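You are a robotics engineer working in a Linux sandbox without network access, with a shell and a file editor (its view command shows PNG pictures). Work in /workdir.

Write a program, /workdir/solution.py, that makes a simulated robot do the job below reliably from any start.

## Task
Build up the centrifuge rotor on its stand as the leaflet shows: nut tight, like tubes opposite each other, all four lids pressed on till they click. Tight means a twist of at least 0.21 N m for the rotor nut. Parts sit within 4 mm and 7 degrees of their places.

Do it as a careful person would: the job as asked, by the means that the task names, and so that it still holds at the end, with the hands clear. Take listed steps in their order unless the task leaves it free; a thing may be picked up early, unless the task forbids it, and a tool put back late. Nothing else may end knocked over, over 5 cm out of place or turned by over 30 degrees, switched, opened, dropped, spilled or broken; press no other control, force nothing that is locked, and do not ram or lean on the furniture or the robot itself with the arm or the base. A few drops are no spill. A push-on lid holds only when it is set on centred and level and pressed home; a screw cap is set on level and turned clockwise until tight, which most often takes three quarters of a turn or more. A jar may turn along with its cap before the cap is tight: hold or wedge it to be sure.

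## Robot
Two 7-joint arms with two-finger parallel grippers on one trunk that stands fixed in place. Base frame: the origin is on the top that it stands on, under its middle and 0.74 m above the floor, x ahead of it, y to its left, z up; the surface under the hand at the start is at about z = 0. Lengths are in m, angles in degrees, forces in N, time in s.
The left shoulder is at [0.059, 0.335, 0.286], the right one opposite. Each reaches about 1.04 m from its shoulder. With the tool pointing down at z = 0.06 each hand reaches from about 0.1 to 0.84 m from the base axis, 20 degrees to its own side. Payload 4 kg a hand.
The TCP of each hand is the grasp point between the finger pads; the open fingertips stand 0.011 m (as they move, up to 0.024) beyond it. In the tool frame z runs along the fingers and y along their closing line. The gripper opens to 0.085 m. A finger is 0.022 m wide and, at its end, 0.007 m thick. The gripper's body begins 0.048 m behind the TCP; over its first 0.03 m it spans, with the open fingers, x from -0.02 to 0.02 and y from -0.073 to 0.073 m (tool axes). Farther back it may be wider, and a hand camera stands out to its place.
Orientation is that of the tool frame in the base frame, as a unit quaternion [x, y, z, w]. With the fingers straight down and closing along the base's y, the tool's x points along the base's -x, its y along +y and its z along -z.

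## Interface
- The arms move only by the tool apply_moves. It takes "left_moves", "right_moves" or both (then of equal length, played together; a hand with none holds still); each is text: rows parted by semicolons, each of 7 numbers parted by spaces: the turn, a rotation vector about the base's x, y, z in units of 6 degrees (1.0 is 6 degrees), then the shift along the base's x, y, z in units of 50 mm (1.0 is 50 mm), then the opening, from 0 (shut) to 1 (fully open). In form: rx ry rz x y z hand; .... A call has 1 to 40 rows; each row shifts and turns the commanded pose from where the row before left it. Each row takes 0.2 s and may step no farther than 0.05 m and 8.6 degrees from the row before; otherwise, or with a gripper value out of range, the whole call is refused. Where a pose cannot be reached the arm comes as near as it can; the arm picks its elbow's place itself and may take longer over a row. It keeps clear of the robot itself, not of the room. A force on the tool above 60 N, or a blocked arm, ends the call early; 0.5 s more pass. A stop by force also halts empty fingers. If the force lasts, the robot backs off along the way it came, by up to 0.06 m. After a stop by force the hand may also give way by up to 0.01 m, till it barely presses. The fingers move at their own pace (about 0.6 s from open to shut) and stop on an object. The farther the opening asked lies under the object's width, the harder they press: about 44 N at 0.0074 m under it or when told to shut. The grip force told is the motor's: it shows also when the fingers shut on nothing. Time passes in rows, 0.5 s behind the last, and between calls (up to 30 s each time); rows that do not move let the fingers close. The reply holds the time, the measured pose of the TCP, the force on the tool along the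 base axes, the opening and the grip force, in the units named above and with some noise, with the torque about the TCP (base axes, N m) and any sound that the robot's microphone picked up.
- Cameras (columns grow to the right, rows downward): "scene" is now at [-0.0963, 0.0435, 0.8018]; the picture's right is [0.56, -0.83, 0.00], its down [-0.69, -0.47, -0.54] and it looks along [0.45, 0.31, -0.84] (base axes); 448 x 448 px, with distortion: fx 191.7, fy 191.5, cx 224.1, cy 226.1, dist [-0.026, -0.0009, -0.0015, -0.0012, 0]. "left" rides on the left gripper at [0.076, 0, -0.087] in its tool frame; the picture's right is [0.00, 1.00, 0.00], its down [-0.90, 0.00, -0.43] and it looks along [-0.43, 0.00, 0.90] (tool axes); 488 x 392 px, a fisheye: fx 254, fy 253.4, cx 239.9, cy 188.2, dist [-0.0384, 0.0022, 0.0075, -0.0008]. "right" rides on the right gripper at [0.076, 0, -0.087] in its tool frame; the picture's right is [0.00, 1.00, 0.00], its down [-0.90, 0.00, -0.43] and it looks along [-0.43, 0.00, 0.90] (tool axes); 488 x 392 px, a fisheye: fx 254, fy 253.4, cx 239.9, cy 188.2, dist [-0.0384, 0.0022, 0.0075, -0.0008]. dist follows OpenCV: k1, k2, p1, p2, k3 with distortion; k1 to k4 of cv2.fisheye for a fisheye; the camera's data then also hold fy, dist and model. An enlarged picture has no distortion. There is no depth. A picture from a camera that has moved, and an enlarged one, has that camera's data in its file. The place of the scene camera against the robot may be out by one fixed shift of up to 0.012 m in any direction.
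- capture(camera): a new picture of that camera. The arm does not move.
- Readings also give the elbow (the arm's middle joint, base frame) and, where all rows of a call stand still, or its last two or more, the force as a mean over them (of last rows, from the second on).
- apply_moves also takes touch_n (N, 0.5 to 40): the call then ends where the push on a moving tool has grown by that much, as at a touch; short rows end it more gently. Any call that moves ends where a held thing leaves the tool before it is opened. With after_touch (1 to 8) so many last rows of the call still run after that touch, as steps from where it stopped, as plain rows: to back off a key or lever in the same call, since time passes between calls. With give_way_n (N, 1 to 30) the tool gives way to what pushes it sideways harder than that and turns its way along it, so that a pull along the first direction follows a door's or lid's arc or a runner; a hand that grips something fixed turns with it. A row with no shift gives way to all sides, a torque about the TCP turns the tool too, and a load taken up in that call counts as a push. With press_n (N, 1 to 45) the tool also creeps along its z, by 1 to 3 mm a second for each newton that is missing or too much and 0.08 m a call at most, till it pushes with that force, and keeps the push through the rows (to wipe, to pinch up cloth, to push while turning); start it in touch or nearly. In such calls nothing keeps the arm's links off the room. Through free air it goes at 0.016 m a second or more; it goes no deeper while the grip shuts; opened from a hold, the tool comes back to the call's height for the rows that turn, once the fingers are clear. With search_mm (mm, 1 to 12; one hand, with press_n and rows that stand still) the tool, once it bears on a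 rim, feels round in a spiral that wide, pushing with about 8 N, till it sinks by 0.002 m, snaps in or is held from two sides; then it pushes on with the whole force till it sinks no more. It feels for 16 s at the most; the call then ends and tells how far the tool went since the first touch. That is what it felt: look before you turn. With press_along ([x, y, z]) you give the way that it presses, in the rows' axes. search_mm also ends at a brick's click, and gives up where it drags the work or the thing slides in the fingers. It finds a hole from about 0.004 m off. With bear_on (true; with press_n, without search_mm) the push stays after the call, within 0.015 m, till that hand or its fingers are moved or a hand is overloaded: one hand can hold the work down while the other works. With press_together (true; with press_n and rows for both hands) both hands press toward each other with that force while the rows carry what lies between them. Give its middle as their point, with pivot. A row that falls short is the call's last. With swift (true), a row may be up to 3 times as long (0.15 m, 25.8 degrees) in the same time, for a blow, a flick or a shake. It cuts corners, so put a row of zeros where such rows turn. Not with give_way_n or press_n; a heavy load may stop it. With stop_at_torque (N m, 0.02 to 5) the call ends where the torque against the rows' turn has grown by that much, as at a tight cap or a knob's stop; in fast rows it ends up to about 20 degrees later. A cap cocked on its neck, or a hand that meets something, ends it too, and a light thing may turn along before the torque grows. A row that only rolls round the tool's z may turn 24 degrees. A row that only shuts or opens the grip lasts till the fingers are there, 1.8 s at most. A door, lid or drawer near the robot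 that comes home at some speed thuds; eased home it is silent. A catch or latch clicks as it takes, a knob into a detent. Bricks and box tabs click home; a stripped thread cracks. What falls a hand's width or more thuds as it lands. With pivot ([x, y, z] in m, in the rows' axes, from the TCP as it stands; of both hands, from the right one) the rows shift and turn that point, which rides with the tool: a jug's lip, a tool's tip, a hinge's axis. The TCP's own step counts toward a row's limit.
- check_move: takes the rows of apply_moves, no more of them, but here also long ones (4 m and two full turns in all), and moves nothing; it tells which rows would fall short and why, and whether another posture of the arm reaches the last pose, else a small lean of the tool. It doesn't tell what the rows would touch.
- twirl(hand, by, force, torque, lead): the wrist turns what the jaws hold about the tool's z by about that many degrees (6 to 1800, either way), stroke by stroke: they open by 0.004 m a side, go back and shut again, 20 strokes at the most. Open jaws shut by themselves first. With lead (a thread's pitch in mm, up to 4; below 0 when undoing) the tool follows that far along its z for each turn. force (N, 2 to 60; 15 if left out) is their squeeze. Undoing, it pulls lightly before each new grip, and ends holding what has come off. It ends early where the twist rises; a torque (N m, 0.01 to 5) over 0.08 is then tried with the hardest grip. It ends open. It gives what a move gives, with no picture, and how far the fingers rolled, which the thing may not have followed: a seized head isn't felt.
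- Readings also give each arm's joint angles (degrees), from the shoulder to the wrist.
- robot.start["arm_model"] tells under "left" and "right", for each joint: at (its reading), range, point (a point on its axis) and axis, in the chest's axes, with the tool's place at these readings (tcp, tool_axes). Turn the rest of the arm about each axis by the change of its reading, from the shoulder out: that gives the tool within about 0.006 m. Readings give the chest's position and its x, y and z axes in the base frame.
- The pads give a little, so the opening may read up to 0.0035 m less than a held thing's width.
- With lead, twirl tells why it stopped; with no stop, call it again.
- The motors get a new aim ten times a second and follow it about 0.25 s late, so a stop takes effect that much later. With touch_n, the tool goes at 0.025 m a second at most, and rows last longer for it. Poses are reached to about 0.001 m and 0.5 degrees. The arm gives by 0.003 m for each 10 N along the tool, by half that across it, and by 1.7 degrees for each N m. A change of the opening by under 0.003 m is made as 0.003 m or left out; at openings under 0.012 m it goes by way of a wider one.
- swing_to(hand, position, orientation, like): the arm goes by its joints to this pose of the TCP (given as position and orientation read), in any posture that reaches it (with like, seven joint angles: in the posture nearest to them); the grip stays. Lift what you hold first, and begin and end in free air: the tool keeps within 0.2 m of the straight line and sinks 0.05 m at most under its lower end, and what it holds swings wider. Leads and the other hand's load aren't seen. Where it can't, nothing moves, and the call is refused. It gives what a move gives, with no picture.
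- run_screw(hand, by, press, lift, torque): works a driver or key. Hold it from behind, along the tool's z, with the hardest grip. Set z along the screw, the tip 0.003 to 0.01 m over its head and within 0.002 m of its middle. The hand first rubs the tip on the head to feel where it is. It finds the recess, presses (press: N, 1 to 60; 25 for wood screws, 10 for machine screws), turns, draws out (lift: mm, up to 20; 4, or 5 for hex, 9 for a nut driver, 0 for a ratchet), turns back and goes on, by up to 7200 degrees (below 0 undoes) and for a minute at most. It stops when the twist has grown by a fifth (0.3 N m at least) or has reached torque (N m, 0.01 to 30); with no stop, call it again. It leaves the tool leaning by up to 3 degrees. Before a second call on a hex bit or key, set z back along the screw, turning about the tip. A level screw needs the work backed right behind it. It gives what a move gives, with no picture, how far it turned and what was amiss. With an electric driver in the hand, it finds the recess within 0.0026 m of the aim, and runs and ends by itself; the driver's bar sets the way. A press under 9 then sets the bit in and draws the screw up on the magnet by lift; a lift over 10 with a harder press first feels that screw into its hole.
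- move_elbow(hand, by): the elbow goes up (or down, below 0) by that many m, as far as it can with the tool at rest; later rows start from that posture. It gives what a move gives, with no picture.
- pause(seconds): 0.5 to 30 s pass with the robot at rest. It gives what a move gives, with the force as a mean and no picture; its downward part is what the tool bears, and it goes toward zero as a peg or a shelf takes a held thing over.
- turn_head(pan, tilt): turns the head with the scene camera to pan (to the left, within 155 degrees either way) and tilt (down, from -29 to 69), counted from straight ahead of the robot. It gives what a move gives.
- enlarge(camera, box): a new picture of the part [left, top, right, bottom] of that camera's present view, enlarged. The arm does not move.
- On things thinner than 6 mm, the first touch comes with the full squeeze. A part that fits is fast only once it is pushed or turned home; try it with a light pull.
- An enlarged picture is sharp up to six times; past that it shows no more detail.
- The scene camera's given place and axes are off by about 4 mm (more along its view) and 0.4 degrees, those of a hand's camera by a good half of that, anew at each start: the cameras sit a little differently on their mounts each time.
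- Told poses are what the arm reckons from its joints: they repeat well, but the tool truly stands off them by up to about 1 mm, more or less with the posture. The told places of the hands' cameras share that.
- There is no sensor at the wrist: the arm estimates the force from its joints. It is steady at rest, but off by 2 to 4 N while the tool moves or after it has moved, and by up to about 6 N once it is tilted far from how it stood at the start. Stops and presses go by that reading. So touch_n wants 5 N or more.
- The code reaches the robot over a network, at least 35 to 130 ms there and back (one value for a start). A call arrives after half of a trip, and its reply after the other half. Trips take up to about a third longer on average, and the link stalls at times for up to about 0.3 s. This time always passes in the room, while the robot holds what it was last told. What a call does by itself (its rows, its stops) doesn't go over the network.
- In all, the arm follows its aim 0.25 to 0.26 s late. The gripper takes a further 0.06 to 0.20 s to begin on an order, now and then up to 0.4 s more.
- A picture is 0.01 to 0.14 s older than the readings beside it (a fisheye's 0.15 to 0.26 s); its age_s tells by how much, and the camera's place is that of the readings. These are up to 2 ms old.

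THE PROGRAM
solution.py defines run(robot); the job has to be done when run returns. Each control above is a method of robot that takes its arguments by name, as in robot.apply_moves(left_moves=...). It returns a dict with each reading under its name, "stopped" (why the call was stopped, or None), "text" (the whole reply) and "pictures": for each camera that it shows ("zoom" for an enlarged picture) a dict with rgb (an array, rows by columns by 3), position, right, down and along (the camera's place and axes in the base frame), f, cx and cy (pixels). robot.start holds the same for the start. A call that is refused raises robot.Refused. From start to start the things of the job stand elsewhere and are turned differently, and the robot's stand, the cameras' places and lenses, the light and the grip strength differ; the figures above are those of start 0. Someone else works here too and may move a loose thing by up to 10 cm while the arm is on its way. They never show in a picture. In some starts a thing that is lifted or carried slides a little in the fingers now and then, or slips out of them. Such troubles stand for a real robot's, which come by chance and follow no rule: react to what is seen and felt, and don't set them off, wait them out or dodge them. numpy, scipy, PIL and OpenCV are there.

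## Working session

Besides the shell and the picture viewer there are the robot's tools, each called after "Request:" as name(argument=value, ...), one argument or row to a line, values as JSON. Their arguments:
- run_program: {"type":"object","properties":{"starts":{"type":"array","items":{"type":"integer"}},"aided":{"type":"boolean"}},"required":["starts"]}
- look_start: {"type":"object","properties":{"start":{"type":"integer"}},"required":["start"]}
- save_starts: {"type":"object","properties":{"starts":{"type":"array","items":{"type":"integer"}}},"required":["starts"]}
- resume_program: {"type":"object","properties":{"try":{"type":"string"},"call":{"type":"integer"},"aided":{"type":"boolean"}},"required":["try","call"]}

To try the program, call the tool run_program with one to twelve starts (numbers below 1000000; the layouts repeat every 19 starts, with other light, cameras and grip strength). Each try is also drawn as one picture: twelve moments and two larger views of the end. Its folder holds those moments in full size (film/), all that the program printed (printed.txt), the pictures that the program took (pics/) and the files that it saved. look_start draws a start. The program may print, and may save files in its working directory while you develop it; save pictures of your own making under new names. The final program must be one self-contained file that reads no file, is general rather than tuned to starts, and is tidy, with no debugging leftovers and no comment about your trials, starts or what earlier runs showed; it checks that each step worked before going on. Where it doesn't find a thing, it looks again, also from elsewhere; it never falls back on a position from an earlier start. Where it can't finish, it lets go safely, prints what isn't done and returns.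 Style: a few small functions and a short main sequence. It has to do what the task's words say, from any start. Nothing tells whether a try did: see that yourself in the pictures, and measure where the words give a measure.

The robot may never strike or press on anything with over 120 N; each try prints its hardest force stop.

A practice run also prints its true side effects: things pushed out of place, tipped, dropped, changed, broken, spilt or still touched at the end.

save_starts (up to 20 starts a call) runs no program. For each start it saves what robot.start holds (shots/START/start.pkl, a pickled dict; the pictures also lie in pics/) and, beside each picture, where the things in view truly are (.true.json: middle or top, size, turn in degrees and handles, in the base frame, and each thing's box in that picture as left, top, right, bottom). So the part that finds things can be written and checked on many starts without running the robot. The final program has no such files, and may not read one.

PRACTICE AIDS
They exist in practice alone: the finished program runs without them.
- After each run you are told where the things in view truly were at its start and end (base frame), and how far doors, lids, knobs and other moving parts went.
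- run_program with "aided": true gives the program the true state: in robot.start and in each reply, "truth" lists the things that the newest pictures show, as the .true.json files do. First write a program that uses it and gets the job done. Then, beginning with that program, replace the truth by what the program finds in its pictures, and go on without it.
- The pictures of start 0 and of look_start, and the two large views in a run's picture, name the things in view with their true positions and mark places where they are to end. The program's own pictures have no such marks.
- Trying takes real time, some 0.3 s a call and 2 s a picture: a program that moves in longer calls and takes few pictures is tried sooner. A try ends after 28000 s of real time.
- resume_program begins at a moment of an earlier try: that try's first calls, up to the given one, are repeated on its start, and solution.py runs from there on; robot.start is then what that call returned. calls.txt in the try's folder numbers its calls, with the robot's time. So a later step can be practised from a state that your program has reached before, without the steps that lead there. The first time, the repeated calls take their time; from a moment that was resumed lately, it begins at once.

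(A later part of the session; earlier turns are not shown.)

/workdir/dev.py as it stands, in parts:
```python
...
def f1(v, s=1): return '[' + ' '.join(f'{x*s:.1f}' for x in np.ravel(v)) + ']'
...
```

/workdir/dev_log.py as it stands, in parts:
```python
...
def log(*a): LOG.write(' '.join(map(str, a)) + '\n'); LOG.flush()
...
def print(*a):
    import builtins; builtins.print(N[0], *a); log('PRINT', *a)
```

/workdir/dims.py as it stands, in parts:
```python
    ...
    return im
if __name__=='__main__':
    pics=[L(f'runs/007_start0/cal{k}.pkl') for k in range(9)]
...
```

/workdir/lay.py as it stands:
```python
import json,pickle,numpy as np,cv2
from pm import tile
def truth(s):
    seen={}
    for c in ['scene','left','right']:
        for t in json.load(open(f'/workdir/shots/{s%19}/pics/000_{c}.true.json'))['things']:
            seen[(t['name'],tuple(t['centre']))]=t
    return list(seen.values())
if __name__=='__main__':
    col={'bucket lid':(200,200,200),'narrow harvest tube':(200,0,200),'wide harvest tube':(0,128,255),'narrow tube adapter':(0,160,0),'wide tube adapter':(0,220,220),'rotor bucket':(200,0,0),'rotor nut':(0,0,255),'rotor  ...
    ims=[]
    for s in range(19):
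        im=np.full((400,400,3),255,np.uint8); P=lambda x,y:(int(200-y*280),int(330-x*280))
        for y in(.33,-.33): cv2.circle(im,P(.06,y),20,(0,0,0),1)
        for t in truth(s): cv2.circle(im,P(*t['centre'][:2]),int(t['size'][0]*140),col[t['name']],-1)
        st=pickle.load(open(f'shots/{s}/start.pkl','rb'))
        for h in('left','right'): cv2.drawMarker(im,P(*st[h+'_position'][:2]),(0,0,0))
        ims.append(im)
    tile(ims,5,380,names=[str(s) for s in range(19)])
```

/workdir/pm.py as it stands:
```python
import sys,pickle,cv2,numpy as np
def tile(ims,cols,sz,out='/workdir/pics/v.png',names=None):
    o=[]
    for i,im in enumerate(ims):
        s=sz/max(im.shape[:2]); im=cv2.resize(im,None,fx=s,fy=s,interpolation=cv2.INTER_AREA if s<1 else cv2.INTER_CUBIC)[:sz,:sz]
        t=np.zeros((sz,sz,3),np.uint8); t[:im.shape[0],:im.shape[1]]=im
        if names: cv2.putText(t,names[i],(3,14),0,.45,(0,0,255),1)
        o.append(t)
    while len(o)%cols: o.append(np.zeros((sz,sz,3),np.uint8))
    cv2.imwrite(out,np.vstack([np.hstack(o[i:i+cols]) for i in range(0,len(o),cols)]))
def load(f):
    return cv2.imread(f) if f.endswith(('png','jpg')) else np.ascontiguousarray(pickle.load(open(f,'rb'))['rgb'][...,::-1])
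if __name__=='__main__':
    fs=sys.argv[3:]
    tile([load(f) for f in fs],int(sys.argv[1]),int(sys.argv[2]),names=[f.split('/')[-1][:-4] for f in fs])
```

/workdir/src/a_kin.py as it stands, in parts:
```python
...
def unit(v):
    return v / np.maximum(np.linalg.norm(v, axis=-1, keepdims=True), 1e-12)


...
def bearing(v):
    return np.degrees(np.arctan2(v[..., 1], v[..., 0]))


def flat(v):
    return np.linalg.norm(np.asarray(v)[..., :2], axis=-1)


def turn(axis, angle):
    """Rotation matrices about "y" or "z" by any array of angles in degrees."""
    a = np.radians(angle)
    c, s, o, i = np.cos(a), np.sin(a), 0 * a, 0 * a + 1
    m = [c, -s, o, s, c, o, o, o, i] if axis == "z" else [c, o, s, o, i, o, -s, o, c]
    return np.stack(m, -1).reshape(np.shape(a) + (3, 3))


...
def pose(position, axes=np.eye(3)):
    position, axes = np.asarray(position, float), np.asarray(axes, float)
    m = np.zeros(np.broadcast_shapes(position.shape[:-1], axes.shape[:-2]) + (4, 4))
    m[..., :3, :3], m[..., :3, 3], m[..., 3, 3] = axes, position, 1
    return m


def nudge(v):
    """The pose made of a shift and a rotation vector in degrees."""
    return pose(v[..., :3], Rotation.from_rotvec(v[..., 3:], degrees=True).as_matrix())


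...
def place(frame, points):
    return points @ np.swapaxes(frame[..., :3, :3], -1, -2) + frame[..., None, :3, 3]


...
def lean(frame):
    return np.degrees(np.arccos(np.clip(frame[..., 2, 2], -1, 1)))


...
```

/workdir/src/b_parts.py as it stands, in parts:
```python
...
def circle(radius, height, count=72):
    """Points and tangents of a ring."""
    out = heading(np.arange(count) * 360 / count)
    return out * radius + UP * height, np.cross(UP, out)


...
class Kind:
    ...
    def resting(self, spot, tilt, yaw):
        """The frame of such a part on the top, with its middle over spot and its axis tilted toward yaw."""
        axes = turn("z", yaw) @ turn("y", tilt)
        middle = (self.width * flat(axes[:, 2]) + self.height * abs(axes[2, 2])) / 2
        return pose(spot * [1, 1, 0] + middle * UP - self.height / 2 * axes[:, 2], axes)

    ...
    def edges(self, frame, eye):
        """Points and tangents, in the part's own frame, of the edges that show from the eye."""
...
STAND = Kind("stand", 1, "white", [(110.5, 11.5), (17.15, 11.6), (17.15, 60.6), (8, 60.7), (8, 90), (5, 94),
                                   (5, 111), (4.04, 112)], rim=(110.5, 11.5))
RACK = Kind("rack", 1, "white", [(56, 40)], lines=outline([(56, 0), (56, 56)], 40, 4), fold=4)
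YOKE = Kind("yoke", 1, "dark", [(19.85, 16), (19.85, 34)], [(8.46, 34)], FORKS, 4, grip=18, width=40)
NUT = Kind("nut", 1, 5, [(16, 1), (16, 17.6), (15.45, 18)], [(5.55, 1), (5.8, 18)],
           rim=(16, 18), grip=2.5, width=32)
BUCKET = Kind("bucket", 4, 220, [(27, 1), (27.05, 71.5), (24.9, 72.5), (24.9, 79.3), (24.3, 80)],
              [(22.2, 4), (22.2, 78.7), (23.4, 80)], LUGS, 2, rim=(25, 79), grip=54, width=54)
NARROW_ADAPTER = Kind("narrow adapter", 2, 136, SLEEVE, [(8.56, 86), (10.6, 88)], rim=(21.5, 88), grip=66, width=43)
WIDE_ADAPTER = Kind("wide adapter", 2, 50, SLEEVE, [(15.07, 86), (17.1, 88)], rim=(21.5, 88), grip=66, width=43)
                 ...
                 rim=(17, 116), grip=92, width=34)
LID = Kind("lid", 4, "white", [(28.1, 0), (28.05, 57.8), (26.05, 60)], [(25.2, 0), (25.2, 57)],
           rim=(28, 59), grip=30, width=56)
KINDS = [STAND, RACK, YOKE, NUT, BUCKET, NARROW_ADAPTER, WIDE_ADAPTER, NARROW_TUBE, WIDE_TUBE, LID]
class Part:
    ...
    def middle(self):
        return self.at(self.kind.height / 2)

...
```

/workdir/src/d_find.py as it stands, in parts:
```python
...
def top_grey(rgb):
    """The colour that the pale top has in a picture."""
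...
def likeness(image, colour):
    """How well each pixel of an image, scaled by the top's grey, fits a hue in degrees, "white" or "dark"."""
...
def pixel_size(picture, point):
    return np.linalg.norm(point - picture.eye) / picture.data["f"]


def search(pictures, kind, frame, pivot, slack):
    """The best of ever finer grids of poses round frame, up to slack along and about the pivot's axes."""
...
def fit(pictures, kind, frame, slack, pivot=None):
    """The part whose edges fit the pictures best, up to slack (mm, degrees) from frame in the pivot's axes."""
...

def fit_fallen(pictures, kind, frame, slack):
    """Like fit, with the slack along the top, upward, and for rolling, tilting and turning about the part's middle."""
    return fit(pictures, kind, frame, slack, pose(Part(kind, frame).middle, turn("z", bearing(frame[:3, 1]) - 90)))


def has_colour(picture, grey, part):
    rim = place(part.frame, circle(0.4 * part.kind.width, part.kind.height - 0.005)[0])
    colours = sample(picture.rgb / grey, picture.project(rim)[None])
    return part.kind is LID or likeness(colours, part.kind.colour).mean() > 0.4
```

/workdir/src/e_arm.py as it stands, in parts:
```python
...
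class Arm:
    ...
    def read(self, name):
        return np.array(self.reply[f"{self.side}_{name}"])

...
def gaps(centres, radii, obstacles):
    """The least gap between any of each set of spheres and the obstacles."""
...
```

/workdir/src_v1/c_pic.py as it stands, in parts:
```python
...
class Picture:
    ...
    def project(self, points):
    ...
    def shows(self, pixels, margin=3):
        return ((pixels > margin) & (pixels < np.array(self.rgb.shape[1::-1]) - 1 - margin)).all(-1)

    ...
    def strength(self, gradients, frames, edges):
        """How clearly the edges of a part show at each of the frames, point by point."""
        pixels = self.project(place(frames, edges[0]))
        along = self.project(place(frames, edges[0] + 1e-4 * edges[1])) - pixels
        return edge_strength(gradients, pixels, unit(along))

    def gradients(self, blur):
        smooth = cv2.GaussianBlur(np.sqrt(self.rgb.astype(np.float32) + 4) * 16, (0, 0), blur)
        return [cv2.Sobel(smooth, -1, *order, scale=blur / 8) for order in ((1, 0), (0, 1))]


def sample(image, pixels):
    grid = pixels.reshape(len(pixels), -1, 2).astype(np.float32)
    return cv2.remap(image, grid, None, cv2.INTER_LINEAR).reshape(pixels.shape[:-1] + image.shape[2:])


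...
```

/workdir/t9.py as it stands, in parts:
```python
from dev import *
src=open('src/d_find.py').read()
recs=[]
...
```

View /workdir/pics/v.png

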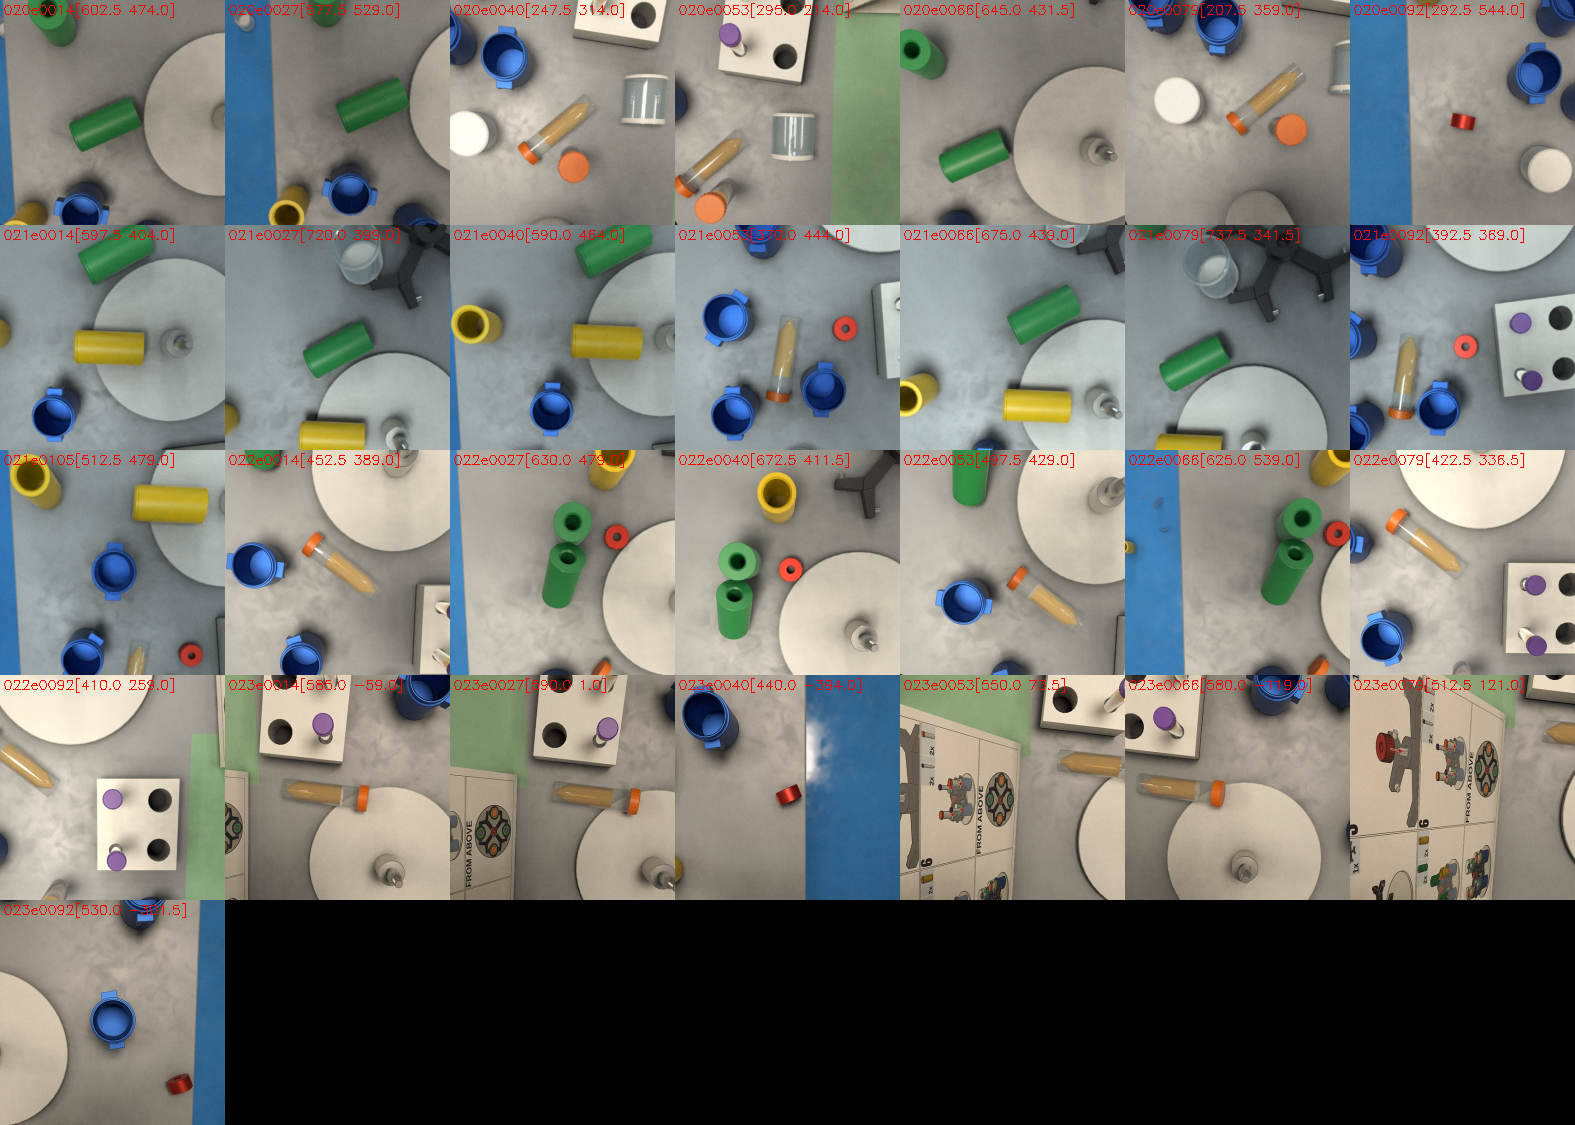

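```bash
cd /workdir && cat > t16.py <<'E'
from dev import *
K={k.name:k for k in KINDS}
def load(f):
    spot,out,w,missing,known=pickle.load(open(f,'rb'))
    P=[Picture(d,d['corr']) for d in out]; known=[Part(K[n],fr) for n,fr in known]
    for p in P: p.screens=[k for k in known if flat(k.foot-spot)<.13 and k.kind not in (STAND,YOKE,RACK)]
    return spot,P,top_grey(w['rgb']),[K[n] for n in missing],known,w['truth']
def guesses(P,kind,spot,grey,known):
    r=10+350*kind.height; out=[]
    for tilt in (0.,180.,30.,60.,90.):
        for yaw in np.arange(0.,360,45) if tilt%180 else [0.]:
            fr=kind.resting(spot,tilt,yaw); pv=pose(Part(kind,fr).middle); loc=np.linalg.inv(pv)@fr
            fr=pv@nudge(search(P[:1],kind,fr,pv,np.array([r/1e3,r/1e3,0,0,0,24*(tilt%180>0)])))@loc
            part=Part(kind,fr,P[0].strength(P[0].gradients(2.),fr[None],kind.edges(fr,P[0].eye)).mean())
            if has_colour(P[0],grey,part) and gaps(part.middle[None,None],0,known)[0]>0.005: out.append(part)
    return sorted(out,key=lambda p:-p.score)
def d(p): return f"{f1(p.middle,1e3)} t{lean(p.frame):.0f} y{bearing(p.frame[:3,2]):.0f} s{p.score:.2f}"
if __name__=='__main__':
  for f in sys.argv[1:]:
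    spot,P,grey,missing,known,tr=load(f)
    print(f[5:8],f[-9:-4],f1(spot[:2],1e3),[(t['name'][:14],t['centre'],t['tilt']) for t in tr if flat(t['centre']-spot)<.055])
    for kind in missing:
        t=time.time(); G=guesses(P,kind,spot,grey,known)[:3]; t1=time.time()
        if not G: continue
        R_=[fit_fallen(P,kind,g.frame,[6,6,14,0,16,10]) for g in G]; b=max(R_,key=lambda p:p.score)
        W=[fit_fallen(P,kind,b.frame@e,[2,2,2,0,2,2]) for e in kind.ends]
        print('   ',kind.name,'G',d(G[0]),'|',[round(float(p.score),2) for p in R_],d(W[0]),'other end %.2f'%W[1].score,f'{t1-t:.0f}+{time.time()-t1:.0f}s')
E
export OMP_NUM_THREADS=1; (timeout 560 python -u t16.py runs/020*/e00{14,40,53,92}.pkl runs/021*/e00{14,27,53,79}.pkl > o1.txt &  timeout 560 python -u t16.py runs/022*/e00{14,27,40,92}.pkl runs/023*/e00{14,40,53,92}.pkl > o2.txt; wait); cat o1.txt o2.txt
```

```text
020 e0014 [602.5 474.0] [('narrow tube ad', [0.597, 0.485, 0.022], 90)]
    narrow adapter G [597.4 485.1 21.5] t90 y113 s0.60 | [0.51, 0.51, 0.46] [597.7 484.5 21.0] t92 y113 s0.51 other end 0.46 6+4s
    lid G [599.7 504.2 28.0] t90 y-157 s0.36 | [0.19, 0.16, 0.17] [599.3 502.0 6.7] t88 y-157 s0.19 other end 0.22 5+4s
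020 e0040 [247.5 314.0] [('wide harvest t', [0.198, 0.302, 0.058], 0), ('wide harvest t', [0.236, 0.321, 0.016], 89)]
    wide tube G [235.7 321.0 17.0] t90 y129 s0.45 | [0.31, 0.32, 0.18] [236.0 321.3 16.1] t89 y129 s0.32 other end 0.19 6+6s
    lid G [279.0 337.9 28.0] t90 y40 s0.44 | [0.18, 0.16, 0.17] [277.3 338.6 31.3] t85 y39 s0.16 other end 0.14 5+3s
020 e0053 [295.0 214.0] []
    lid G [273.9 208.0 28.0] t90 y178 s0.51 | [0.36, 0.37, 0.37] [274.8 207.7 28.4] t90 y-2 s0.37 other end 0.36 6+5s
020 e0092 [292.5 544.0] [('rotor nut', [0.292, 0.544, 0.016], 90)]
    nut G [292.5 544.9 16.0] t90 y-12 s0.46 | [0.4, 0.4, 0.4] [293.0 543.9 16.7] t93 y168 s0.40 other end 0.42 4+6s
    lid G [276.5 562.4 28.0] t90 y-13 s0.23 | [0.12, 0.09, 0.1] [274.9 558.6 11.3] t96 y-14 s0.11 other end 0.12 5+4s
021 e0014 [597.5 404.0] [('wide tube adap', [0.594, 0.41, 0.033], 90)]
    wide adapter G [595.3 406.9 21.5] t90 y-92 s0.56 | [0.51, 0.48, 0.51] [595.4 407.9 32.5] t89 y-93 s0.51 other end 0.48 6+5s
    lid G [586.1 391.0 28.0] t90 y-3 s0.39 | [0.17, 0.18, 0.12] [604.1 390.6 34.3] t86 y178 s0.17 other end 0.17 6+3s
021 e0027 [720.0 399.0] [('narrow tube ad', [0.714, 0.402, 0.022], 90)]
    narrow adapter G [714.5 400.3 21.5] t90 y117 s0.55 | [0.42, 0.42, 0.41] [714.8 400.0 21.7] t92 y117 s0.42 other end 0.41 7+5s
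    lid G [718.4 383.7 28.0] t90 y27 s0.33 | [0.21, 0.16, 0.21] [723.3 381.0 -14.7] t94 y26 s0.21 other end 0.20 6+4s
021 e0053 [370.0 444.0] [('wide harvest t', [0.351, 0.451, 0.016], 89)]
    bucket G [359.7 429.9 43.4] t60 y-138 s0.24 | [0.17, 0.13, 0.14] [342.3 418.2 37.7] t43 y-145 s0.17 other end 0.12 8+7s
    wide tube G [357.0 448.5 43.5] t60 y172 s0.32 | [0.32] [352.5 449.5 15.7] t89 y170 s0.32 other end 0.18 7+3s
    lid G [360.9 467.7 28.0] t90 y-97 s0.28 | [0.16, 0.14, 0.13] [364.6 471.8 40.0] t110 y-100 s0.16 other end 0.16 4+3s
021 e0079 [737.5 341.5] []
    narrow adapter G [715.2 398.9 21.5] t90 y118 s0.53 | [0.4, 0.41, 0.37] [714.6 400.4 20.3] t92 y118 s0.40 other end 0.37 8+5s
    lid G [728.6 374.0 30.0] t0 y0 s0.33 | [0.16, 0.16, 0.15] [724.8 379.2 -15.4] t93 y25 s0.22 other end 0.21 5+4s
022 e0014 [452.5 389.0] [('wide harvest t', [0.457, 0.382, 0.016], 89)]
    wide adapter G [418.8 390.9 21.5] t90 y-38 s0.31 | [0.15] [423.0 392.0 -0.8] t89 y-41 s0.13 other end 0.08 5+2s
    wide tube G [455.9 383.1 17.0] t90 y54 s0.39 | [0.31, 0.29, 0.31] [456.2 382.1 17.3] t90 y54 s0.32 other end 0.17 6+6s
    lid G [437.4 389.7 28.0] t90 y-39 s0.28 | [0.12, 0.16, 0.11] [455.4 356.4 -16.8] t91 y162 s0.17 other end 0.15 5+4s
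022 e0027 [630.0 479.0] [('narrow tube ad', [0.622, 0.48, 0.047], 37)]
    narrow adapter G [624.5 479.1 48.9] t30 y-13 s0.53 | [0.53, 0.54, 0.53] [621.4 480.4 47.0] t144 y165 s0.54 other end 0.53 6+6s
    lid G [625.0 471.4 28.0] t90 y79 s0.35 | [0.15, 0.13, 0.13] [637.8 469.3 40.5] t89 y80 s0.15 other end 0.17 5+3s
022 e0040 [672.5 411.5] [('rotor nut', [0.676, 0.406, 0.009], 0)]
    nut G [673.5 407.5 9.0] t0 y0 s0.73 | [0.53, 0.49, 0.52] [674.0 406.9 8.8] t0 y-37 s0.53 other end 0.49 4+6s
    narrow adapter G [700.2 451.2 48.9] t30 y133 s0.40 | [0.59, 0.57, 0.17] [683.7 469.0 43.7] t1 y-73 s0.58 other end 0.51 6+4s
    lid G [691.9 408.1 28.0] t90 y-132 s0.29 | [0.15, 0.19, 0.15] [676.8 428.0 -2.8] t108 y-130 s0.18 other end 0.19 7+5s
022 e0092 [410.0 259.0] [('narrow harvest', [0.408, 0.256, 0.063], 3)]
    narrow tube G [409.0 260.0 57.5] t0 y0 s0.62 | [0.42, 0.25, 0.37] [404.1 259.9 63.3] t5 y-6 s0.43 other end 0.23 5+8s
    lid G [436.5 260.6 39.2] t60 y-147 s0.23 | [0.09, 0.1] [430.1 252.9 17.8] t29 y-179 s0.10 other end 0.10 7+3s
023 e0014 [585.0 -59.0] [('wide harvest t', [0.591, -0.043, 0.022], 82)]
    wide tube G [589.2 -41.7 17.0] t90 y-97 s0.47 | [0.39, 0.39, 0.39] [588.9 -42.8 22.9] t82 y-97 s0.39 other end 0.23 5+6s
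    lid G [601.7 -36.3 28.0] t90 y-6 s0.41 | [0.21, 0.21, 0.22] [602.4 -36.5 16.5] t91 y174 s0.27 other end 0.24 6+4s
023 e0040 [440.0 -394.0] [('rotor nut', [0.442, -0.395, 0.016], 90)]
    nut G [441.0 -394.0 16.0] t90 y24 s0.49 | [0.46, 0.46, 0.41] [441.1 -394.7 16.1] t91 y23 s0.46 other end 0.42 4+5s
    bucket G [398.8 -384.3 27.0] t90 y-90 s0.23 | [0.13, 0.17] [465.5 -381.3 17.4] t135 y-152 s0.17 other end 0.06 7+4s
    lid G [417.4 -386.5 28.0] t90 y-90 s0.32 | [0.18, 0.18, 0.13] [425.1 -387.4 22.3] t87 y-90 s0.16 other end 0.18 6+5s
023 e0053 [550.0 73.5] []
    wide tube G [524.8 38.4 17.0] t90 y82 s0.28 | [0.22] [538.7 27.2 -13.7] t68 y85 s0.23 other end 0.13 6+3s
    lid G [532.4 101.0 28.0] t90 y-84 s0.32 | [0.22, 0.25, 0.24] [552.8 112.6 28.9] t52 y-91 s0.26 other end 0.26 4+3s
023 e0092 [530.0 -301.5] [('rotor bucket', [0.532, -0.302, 0.04], 0)]
    bucket G [531.0 -301.0 40.0] t0 y0 s0.62 | [0.52, 0.45, 0.52] [530.8 -301.2 41.0] t0 y5 s0.52 other end 0.46 6+7s
    lid G [528.7 -301.5 30.0] t0 y0 s0.65 | [0.39, 0.38, 0.34] [531.7 -300.6 43.2] t3 y-180 s0.38 other end 0.35 5+5s
```

```bash
cd /workdir && cat > t17.py <<'E'
from t16 import *
ims=[];names=[]
for f,c,r in (('020_start51/e0053',[.275,.208,.028],.05),('021_start52/e0079',[.80,.385,.03],.06),('020_start51/e0092',[.292,.544,.016],.028),('021_start52/e0027',[.714,.401,.022],.06),('022_start53/e0040',[.674,.407,.009],.028)):
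    spot,P,*_=load(f'runs/{f}.pkl')
    for p in P:
        u=p.project(np.array(c)).astype(int); n=int(r/pixel_size(p,np.array(c)))
        ims.append(cv2.copyMakeBorder(p.rgb[...,::-1],200,200,200,200,0)[u[1]+200-n:u[1]+200+n,u[0]+200-n:u[0]+200+n]); names.append(f1(p.eye-c,1e3))
tile(ims,4,300,names=names)
E
timeout 300 python t17.py
```

```text
(no output)
```

View /workdir/pics/v.png

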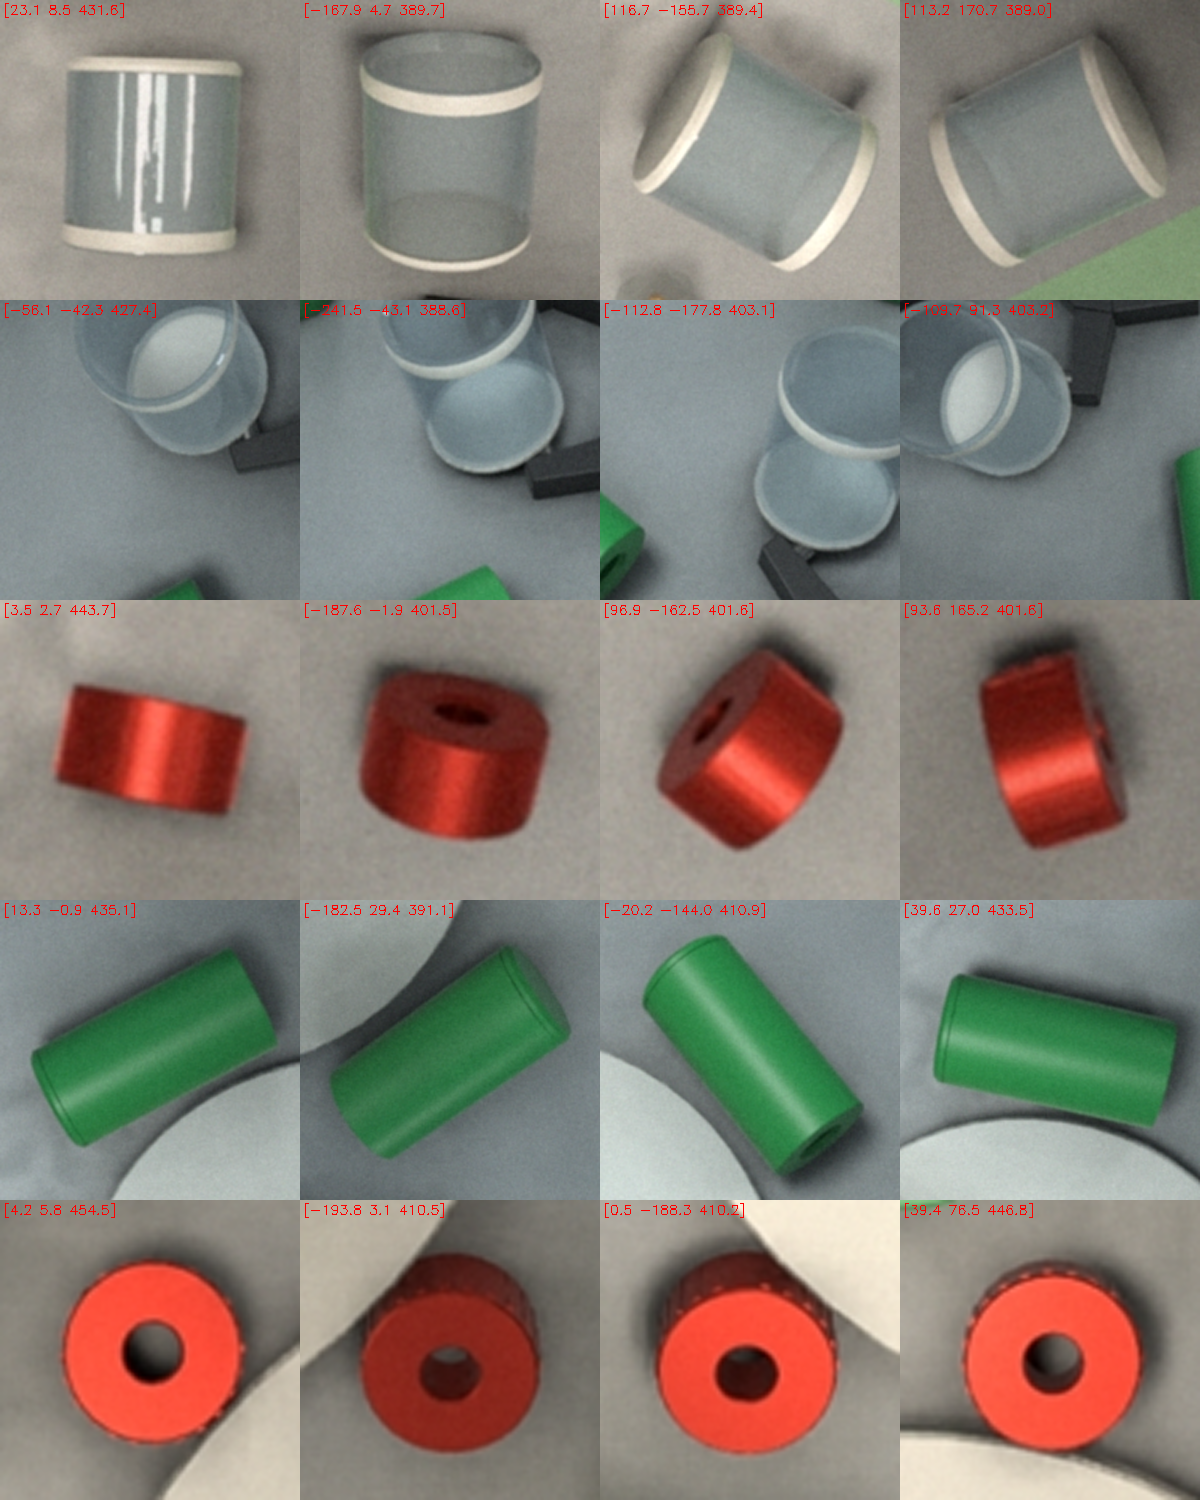

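```bash
cd /workdir && cat > t18.py <<'E'
from t16 import *
for f,kind,c,yaw in (('020_start51/e0053',LID,[.275,.208,0],-2.),('021_start52/e0027',NARROW_ADAPTER,[.714,.401,0],-63.),('021_start52/e0014',WIDE_ADAPTER,[.595,.408,0],-93.)):
    spot,P,*_=load(f'runs/{f}.pkl'); b=fit_fallen(P,kind,kind.resting(np.array(c),90.,yaw),[3,3,12,0,3,3]); print(d(b))
    o=[]
    for h in np.r_[np.arange(-1.5,9,.5),kind.height*1e3+np.arange(-8,2,.5)]:
        pts,tan=circle(kind.radius,h/1e3); k=pts[:,0]<-.6*kind.radius
        o.append(f"{h:.1f}:{np.mean([p.strength(p.gradients(1.),b.frame[None],(pts[k],tan[k])).mean() for p in P])*100:.0f}")
    print(' '.join(o))
E
timeout 300 python t18.py
```

```text
[274.8 207.8 28.4] t90 y-2 s0.37
-1.5:12 -1.0:39 -0.5:60 0.0:68 0.5:68 1.0:61 1.5:44 2.0:24 2.5:12 3.0:8 3.5:6 4.0:4 4.5:7 5.0:27 5.5:50 6.0:63 6.5:67 7.0:64 7.5:51 8.0:29 8.5:11 52.0:2 52.5:3 53.0:5 53.5:9 54.0:30 54.5:51 55.0:62 55.5:65 56.0:59 56.5:35 57.0:21 57.5:36 58.0:43 58.5:49 59.0:57 59.5:62 60.0:58 60.5:44 61.0:28 61.5:23
[714.7 400.2 22.2] t89 y-63 s0.41
-1.5:17 -1.0:34 -0.5:50 0.0:59 0.5:61 1.0:55 1.5:43 2.0:36 2.5:29 3.0:21 3.5:17 4.0:13 4.5:12 5.0:19 5.5:19 6.0:11 6.5:4 7.0:2 7.5:2 8.0:2 8.5:2 80.0:2 80.5:2 81.0:2 81.5:2 82.0:2 82.5:2 83.0:2 83.5:2 84.0:2 84.5:2 85.0:3 85.5:4 86.0:10 86.5:22 87.0:36 87.5:47 88.0:51 88.5:49 89.0:41 89.5:32
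[595.4 407.9 32.6] t89 y-93 s0.51
-1.5:36 -1.0:50 -0.5:59 0.0:62 0.5:60 1.0:52 1.5:45 2.0:41 2.5:32 3.0:27 3.5:23 4.0:15 4.5:17 5.0:22 5.5:17 6.0:8 6.5:4 7.0:3 7.5:2 8.0:2 8.5:2 80.0:2 80.5:2 81.0:2 81.5:2 82.0:2 82.5:2 83.0:2 83.5:2 84.0:2 84.5:3 85.0:6 85.5:13 86.0:25 86.5:40 87.0:54 87.5:63 88.0:64 88.5:61 89.0:52 89.5:42
```

```bash
cd /workdir && cat > ed.py <<'E'
def sub(path, old, new, count=1):
    s=open(path).read()
    assert s.count(old)>=1, (path, old)
    open(path,'w').write(s.replace(old,new,count))
def cut(path, a, b, new):
    s=open(path).read(); i=s.index(a); j=s.index(b,i) if b else len(s)
    open(path,'w').write(s[:i]+new+s[j:])
E
python - <<'E'
from ed import *
sub('src/b_parts.py','''[(28.1, 0), (28.05, 57.8), (26.05, 60)], [(25.2, 0), (25.2, 57)],
           rim''','''[(28.1, 0), (28.1, 6.4), (28.05, 55.4), (28.05, 57.8), (26.05, 60)],
           [(25.2, 0), (25.2, 57)], rim''')
cut('src/d_find.py','def fit_fallen(',None,'''def fit_fallen(pictures, kind, frame, slack):
    """Like fit, with the slack along the top and upward, and for tilting and turning about the part's middle."""
    return fit(pictures, kind, frame, slack, pose(Part(kind, frame).middle, turn("z", bearing(frame[:3, 1]) - 90)))


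def has_colour(picture, grey, part):
    ring = place(part.frame, circle(0.4 * part.kind.width, part.kind.height - 0.005)[0])
    colours = sample(picture.rgb / grey, picture.project(ring)[None])
    if part.kind.colour == "white":
        colours *= 1.2 / (colours.max(-1, keepdims=True) + 0.01)
    return likeness(colours, part.kind.colour).mean() > 0.4


def ways_to_rest(picture, kind, spot):
    """Standing, upside down, leaning or lying near the spot: how each fits a picture from above."""
    slack = 10 + 350 * kind.height
    for tilt in (0.0, 180.0):
        yield fit_fallen([picture], kind, kind.resting(spot, tilt, 0.0), [slack, slack, 0, 0, 0, 45 * bool(kind.fold)])
    for tilt in (30.0, 60.0, 90.0):
        for yaw in np.arange(0.0, 360, 45):
            yield fit_fallen([picture], kind, kind.resting(spot, tilt, yaw), [slack, slack, 0, 0, 0, 24])


def right_way_round(pictures, part):
    """The part as it is or turned end for end, whichever has more of its edges in the pictures."""
    def evidence(way):
        count = sum(len(picture.edges(way.kind, way.frame)[0]) for picture in pictures)
        return (way.score - 0.2) * count * (1.3 if way.kind is NUT and way.upright else 1)

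    ways = [fit_fallen(pictures, part.kind, part.frame @ end, [2, 2, 2, 0, 2, 2]) for end in part.kind.ends]
    return max(ways, key=evidence)
''')
E
cat > t19.py <<'E'
from t16 import *
def lie(f,kind,c,tilt,yaw):
    spot,P,grey,*_=load(f'runs/{f}.pkl'); b=fit_fallen(P,kind,kind.resting(np.array([*c,0]),float(tilt),float(yaw)),[10,10,12,0,5,5])
    o=[]
    for e in kind.ends:
        w=fit_fallen(P,kind,b.frame@e,[2,2,2,0,2,2]); n=sum(len(p.edges(kind,w.frame)[0]) for p in P); o.append(f'{d(w)} n{n} ev {(w.score-.2)*n:.0f}')
    print(f,kind.name,has_colour(P[0],grey,b),'\n     ','\n      '.join(o))
lie('020_start51/e0053',LID,(.275,.208),90,-2)
lie('020_start51/e0040',LID,(.275,.208),90,-2)
lie('020_start51/e0079',LID,(.231,.434),0,0)
lie('021_start52/e0079',LID,(.825,.375),180,0)
lie('020_start51/e0014',NARROW_ADAPTER,(.597,.485),90,113)
lie('020_start51/e0027',NARROW_ADAPTER,(.597,.485),90,113)
lie('021_start52/e0027',NARROW_ADAPTER,(.714,.401),90,-63)
lie('021_start52/e0079',NARROW_ADAPTER,(.714,.401),90,-63)
lie('021_start52/e0014',WIDE_ADAPTER,(.595,.408),90,-93)
lie('022_start53/e0027',NARROW_ADAPTER,(.622,.48),37,-13)
lie('022_start53/e0027',NARROW_ADAPTER,(.685,.468),0,0)
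lie('022_start53/e0040',NUT,(.675,.407),0,0)
lie('023_start54/e0092',BUCKET,(.531,-.302),0,0)
lie('021_start52/e0040',WIDE_ADAPTER,(.614,.57),0,0)
E
timeout 500 python -u t19.py
```

```text
020_start51/e0053 lid True 
      [274.9 207.7 28.2] t90 y-2 s0.42 n1032 ev 222
      [274.7 207.7 30.7] t89 y178 s0.29 n1101 ev 99
020_start51/e0040 lid True 
      [274.8 207.6 27.9] t90 y-2 s0.40 n1129 ev 231
      [274.3 207.5 27.0] t90 y177 s0.25 n1110 ev 55
020_start51/e0079 lid True 
      [231.8 434.3 30.6] t0 y132 s0.47 n829 ev 221
      [232.3 435.0 27.4] t179 y18 s0.40 n521 ev 103
021_start52/e0079 lid True 
      [834.3 375.1 28.9] t166 y-143 s0.29 n1200 ev 106
      [833.6 375.7 32.5] t14 y37 s0.30 n1104 ev 109
020_start51/e0014 narrow adapter True 
      [597.7 484.5 20.9] t91 y113 s0.51 n865 ev 268
      [597.7 484.7 20.9] t89 y-67 s0.46 n817 ev 215
020_start51/e0027 narrow adapter True 
      [597.8 484.5 20.5] t91 y113 s0.39 n926 ev 173
      [597.7 484.6 20.8] t89 y-67 s0.44 n793 ev 191
021_start52/e0027 narrow adapter True 
      [714.7 400.2 22.2] t89 y-63 s0.41 n799 ev 168
      [714.8 400.0 21.6] t92 y117 s0.42 n783 ev 173
021_start52/e0079 narrow adapter True 
      [714.7 401.0 21.8] t90 y-63 s0.37 n916 ev 157
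      [714.5 400.4 19.9] t91 y118 s0.40 n759 ev 153
021_start52/e0014 wide adapter True 
      [595.4 407.9 32.5] t89 y-93 s0.51 n814 ev 250
      [595.4 407.7 32.5] t91 y87 s0.48 n796 ev 223
022_start53/e0027 narrow adapter True 
      [621.0 480.5 46.4] t36 y-15 s0.53 n1379 ev 459
      [621.5 480.4 47.2] t144 y165 s0.53 n548 ev 183
022_start53/e0027 narrow adapter True 
      [683.8 468.7 43.6] t0 y9 s0.57 n750 ev 278
      [683.7 468.8 44.4] t180 y-178 s0.50 n340 ev 101
022_start53/e0040 nut True 
      [674.0 406.9 8.9] t0 y-0 s0.53 n1148 ev 381
      [673.7 406.7 10.7] t180 y180 s0.49 n652 ev 190
023_start54/e0092 bucket True 
      [530.8 -301.2 41.0] t0 y5 s0.52 n1983 ev 641
      [530.8 -301.2 34.9] t180 y48 s0.46 n596 ev 154
021_start52/e0040 wide adapter True 
      [615.7 568.3 44.0] t0 y168 s0.59 n983 ev 387
      [615.6 568.3 44.8] t180 y-12 s0.57 n399 ev 147
```

```bash
cd /workdir && python - <<'E'
s=open('t19.py').read()
a=s.index("    o=[]"); b=s.index("lie('020_start51/e0053'")
s=s[:a]+'''    o=[]
    for e in kind.ends:
        w=fit_fallen(P,kind,b.frame@e,[2,2,2,0,2,2]); v=[]
        disc=np.concatenate([circle(r*kind.width,kind.height*(kind is not LID),24)[0] for r in (.05,.12,.2,.28,.35,.42)])
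        for p in P:
            pts=place(w.frame,disc); facing=unit(p.eye-pts[0])@w.frame[:3,2]*(-1 if kind is LID else 1)
            px=p.project(pts)
            if facing>.05 and p.shows(px).all():
                c=np.log(sample(cv2.GaussianBlur(p.rgb.astype(np.float32),(0,0),1.),px[None])[0].sum(-1)+30); v.append(f'{facing:.2f}:{c.std():.3f}')
        o.append(f'{d(w)} mouth {v}')
    print(f,kind.name,'\\n     ','\\n      '.join(o))
'''+s[b:]
s=s.replace("lie('021_start52/e0079',LID,(.825,.375),180,0)","lie('021_start52/e0079',LID,(.835,.375),180,0)\nlie('021_start52/e0027',LID,(.835,.375),180,0)")
open('t19.py','w').write(s)
E
timeout 500 python -u t19.py
```

```text
020_start51/e0053 lid 
      [274.9 207.7 28.2] t90 y-2 s0.42 mouth ['0.34:0.058']
      [274.7 207.7 30.7] t89 y178 s0.29 mouth ['0.20:0.120', '0.16:0.157']
020_start51/e0040 lid 
      [274.8 207.6 27.9] t90 y-2 s0.40 mouth ['0.43:0.065']
      [274.3 207.5 27.0] t90 y177 s0.25 mouth []
020_start51/e0079 lid 
      [231.8 434.3 30.6] t0 y132 s0.47 mouth []
      [232.3 435.0 27.4] t179 y18 s0.40 mouth ['0.99:0.005', '0.90:0.005', '0.82:0.005', '0.95:0.035']
021_start52/e0079 lid 
      [834.7 375.2 28.0] t167 y-145 s0.28 mouth ['0.89:0.206', '0.64:0.128', '0.72:0.043', '0.84:0.277']
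      [832.8 375.3 33.5] t12 y37 s0.31 mouth []
021_start52/e0027 lid 
      [832.4 372.2 37.5] t170 y-140 s0.28 mouth ['0.66:0.135', '0.94:0.198']
      [831.5 373.3 40.0] t11 y48 s0.28 mouth []
020_start51/e0014 narrow adapter 
      [597.7 484.5 20.9] t91 y113 s0.51 mouth []
      [597.7 484.7 20.9] t89 y-67 s0.46 mouth ['0.38:0.376']
020_start51/e0027 narrow adapter 
      [597.8 484.5 20.5] t91 y113 s0.39 mouth ['0.16:0.045', '0.15:0.033']
      [597.7 484.6 20.8] t89 y-67 s0.44 mouth ['0.25:0.272']
021_start52/e0027 narrow adapter 
      [714.7 400.2 22.2] t89 y-63 s0.41 mouth ['0.20:0.180']
      [714.8 400.0 21.6] t92 y117 s0.42 mouth ['0.13:0.035']
021_start52/e0079 narrow adapter 
      [714.7 401.0 21.8] t90 y-63 s0.37 mouth ['0.26:0.253']
      [714.5 400.4 19.9] t91 y118 s0.40 mouth ['0.06:0.052']
021_start52/e0014 wide adapter 
      [595.4 407.9 32.5] t89 y-93 s0.51 mouth ['0.34:0.352']
      [595.4 407.7 32.5] t91 y87 s0.48 mouth ['0.22:0.024']
022_start53/e0027 narrow adapter 
      [621.0 480.5 46.4] t36 y-15 s0.53 mouth ['0.78:0.500', '0.38:0.254', '0.86:0.663', '0.75:0.518']
      [621.5 480.4 47.2] t144 y165 s0.53 mouth []
022_start53/e0027 narrow adapter 
      [683.8 468.7 43.6] t0 y9 s0.57 mouth ['0.99:0.558', '0.80:0.592', '0.93:0.824', '0.95:0.694']
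      [683.7 468.8 44.4] t180 y-178 s0.50 mouth []
022_start53/e0040 nut 
      [674.0 406.9 8.9] t0 y-0 s0.53 mouth ['1.00:0.487', '0.90:0.270', '0.91:0.560', '0.98:0.440']
      [673.7 406.7 10.7] t180 y180 s0.49 mouth []
023_start54/e0092 bucket 
      [530.8 -301.2 41.0] t0 y5 s0.52 mouth ['1.00:0.412', '0.86:0.376', '0.87:0.314', '0.87:0.350']
      [530.8 -301.2 34.9] t180 y48 s0.46 mouth []
021_start52/e0040 wide adapter 
      [615.7 568.3 44.0] t0 y168 s0.59 mouth ['0.96:0.486', '0.81:0.448', '0.75:0.528', '0.99:0.602']
      [615.6 568.3 44.8] t180 y-12 s0.57 mouth []
```

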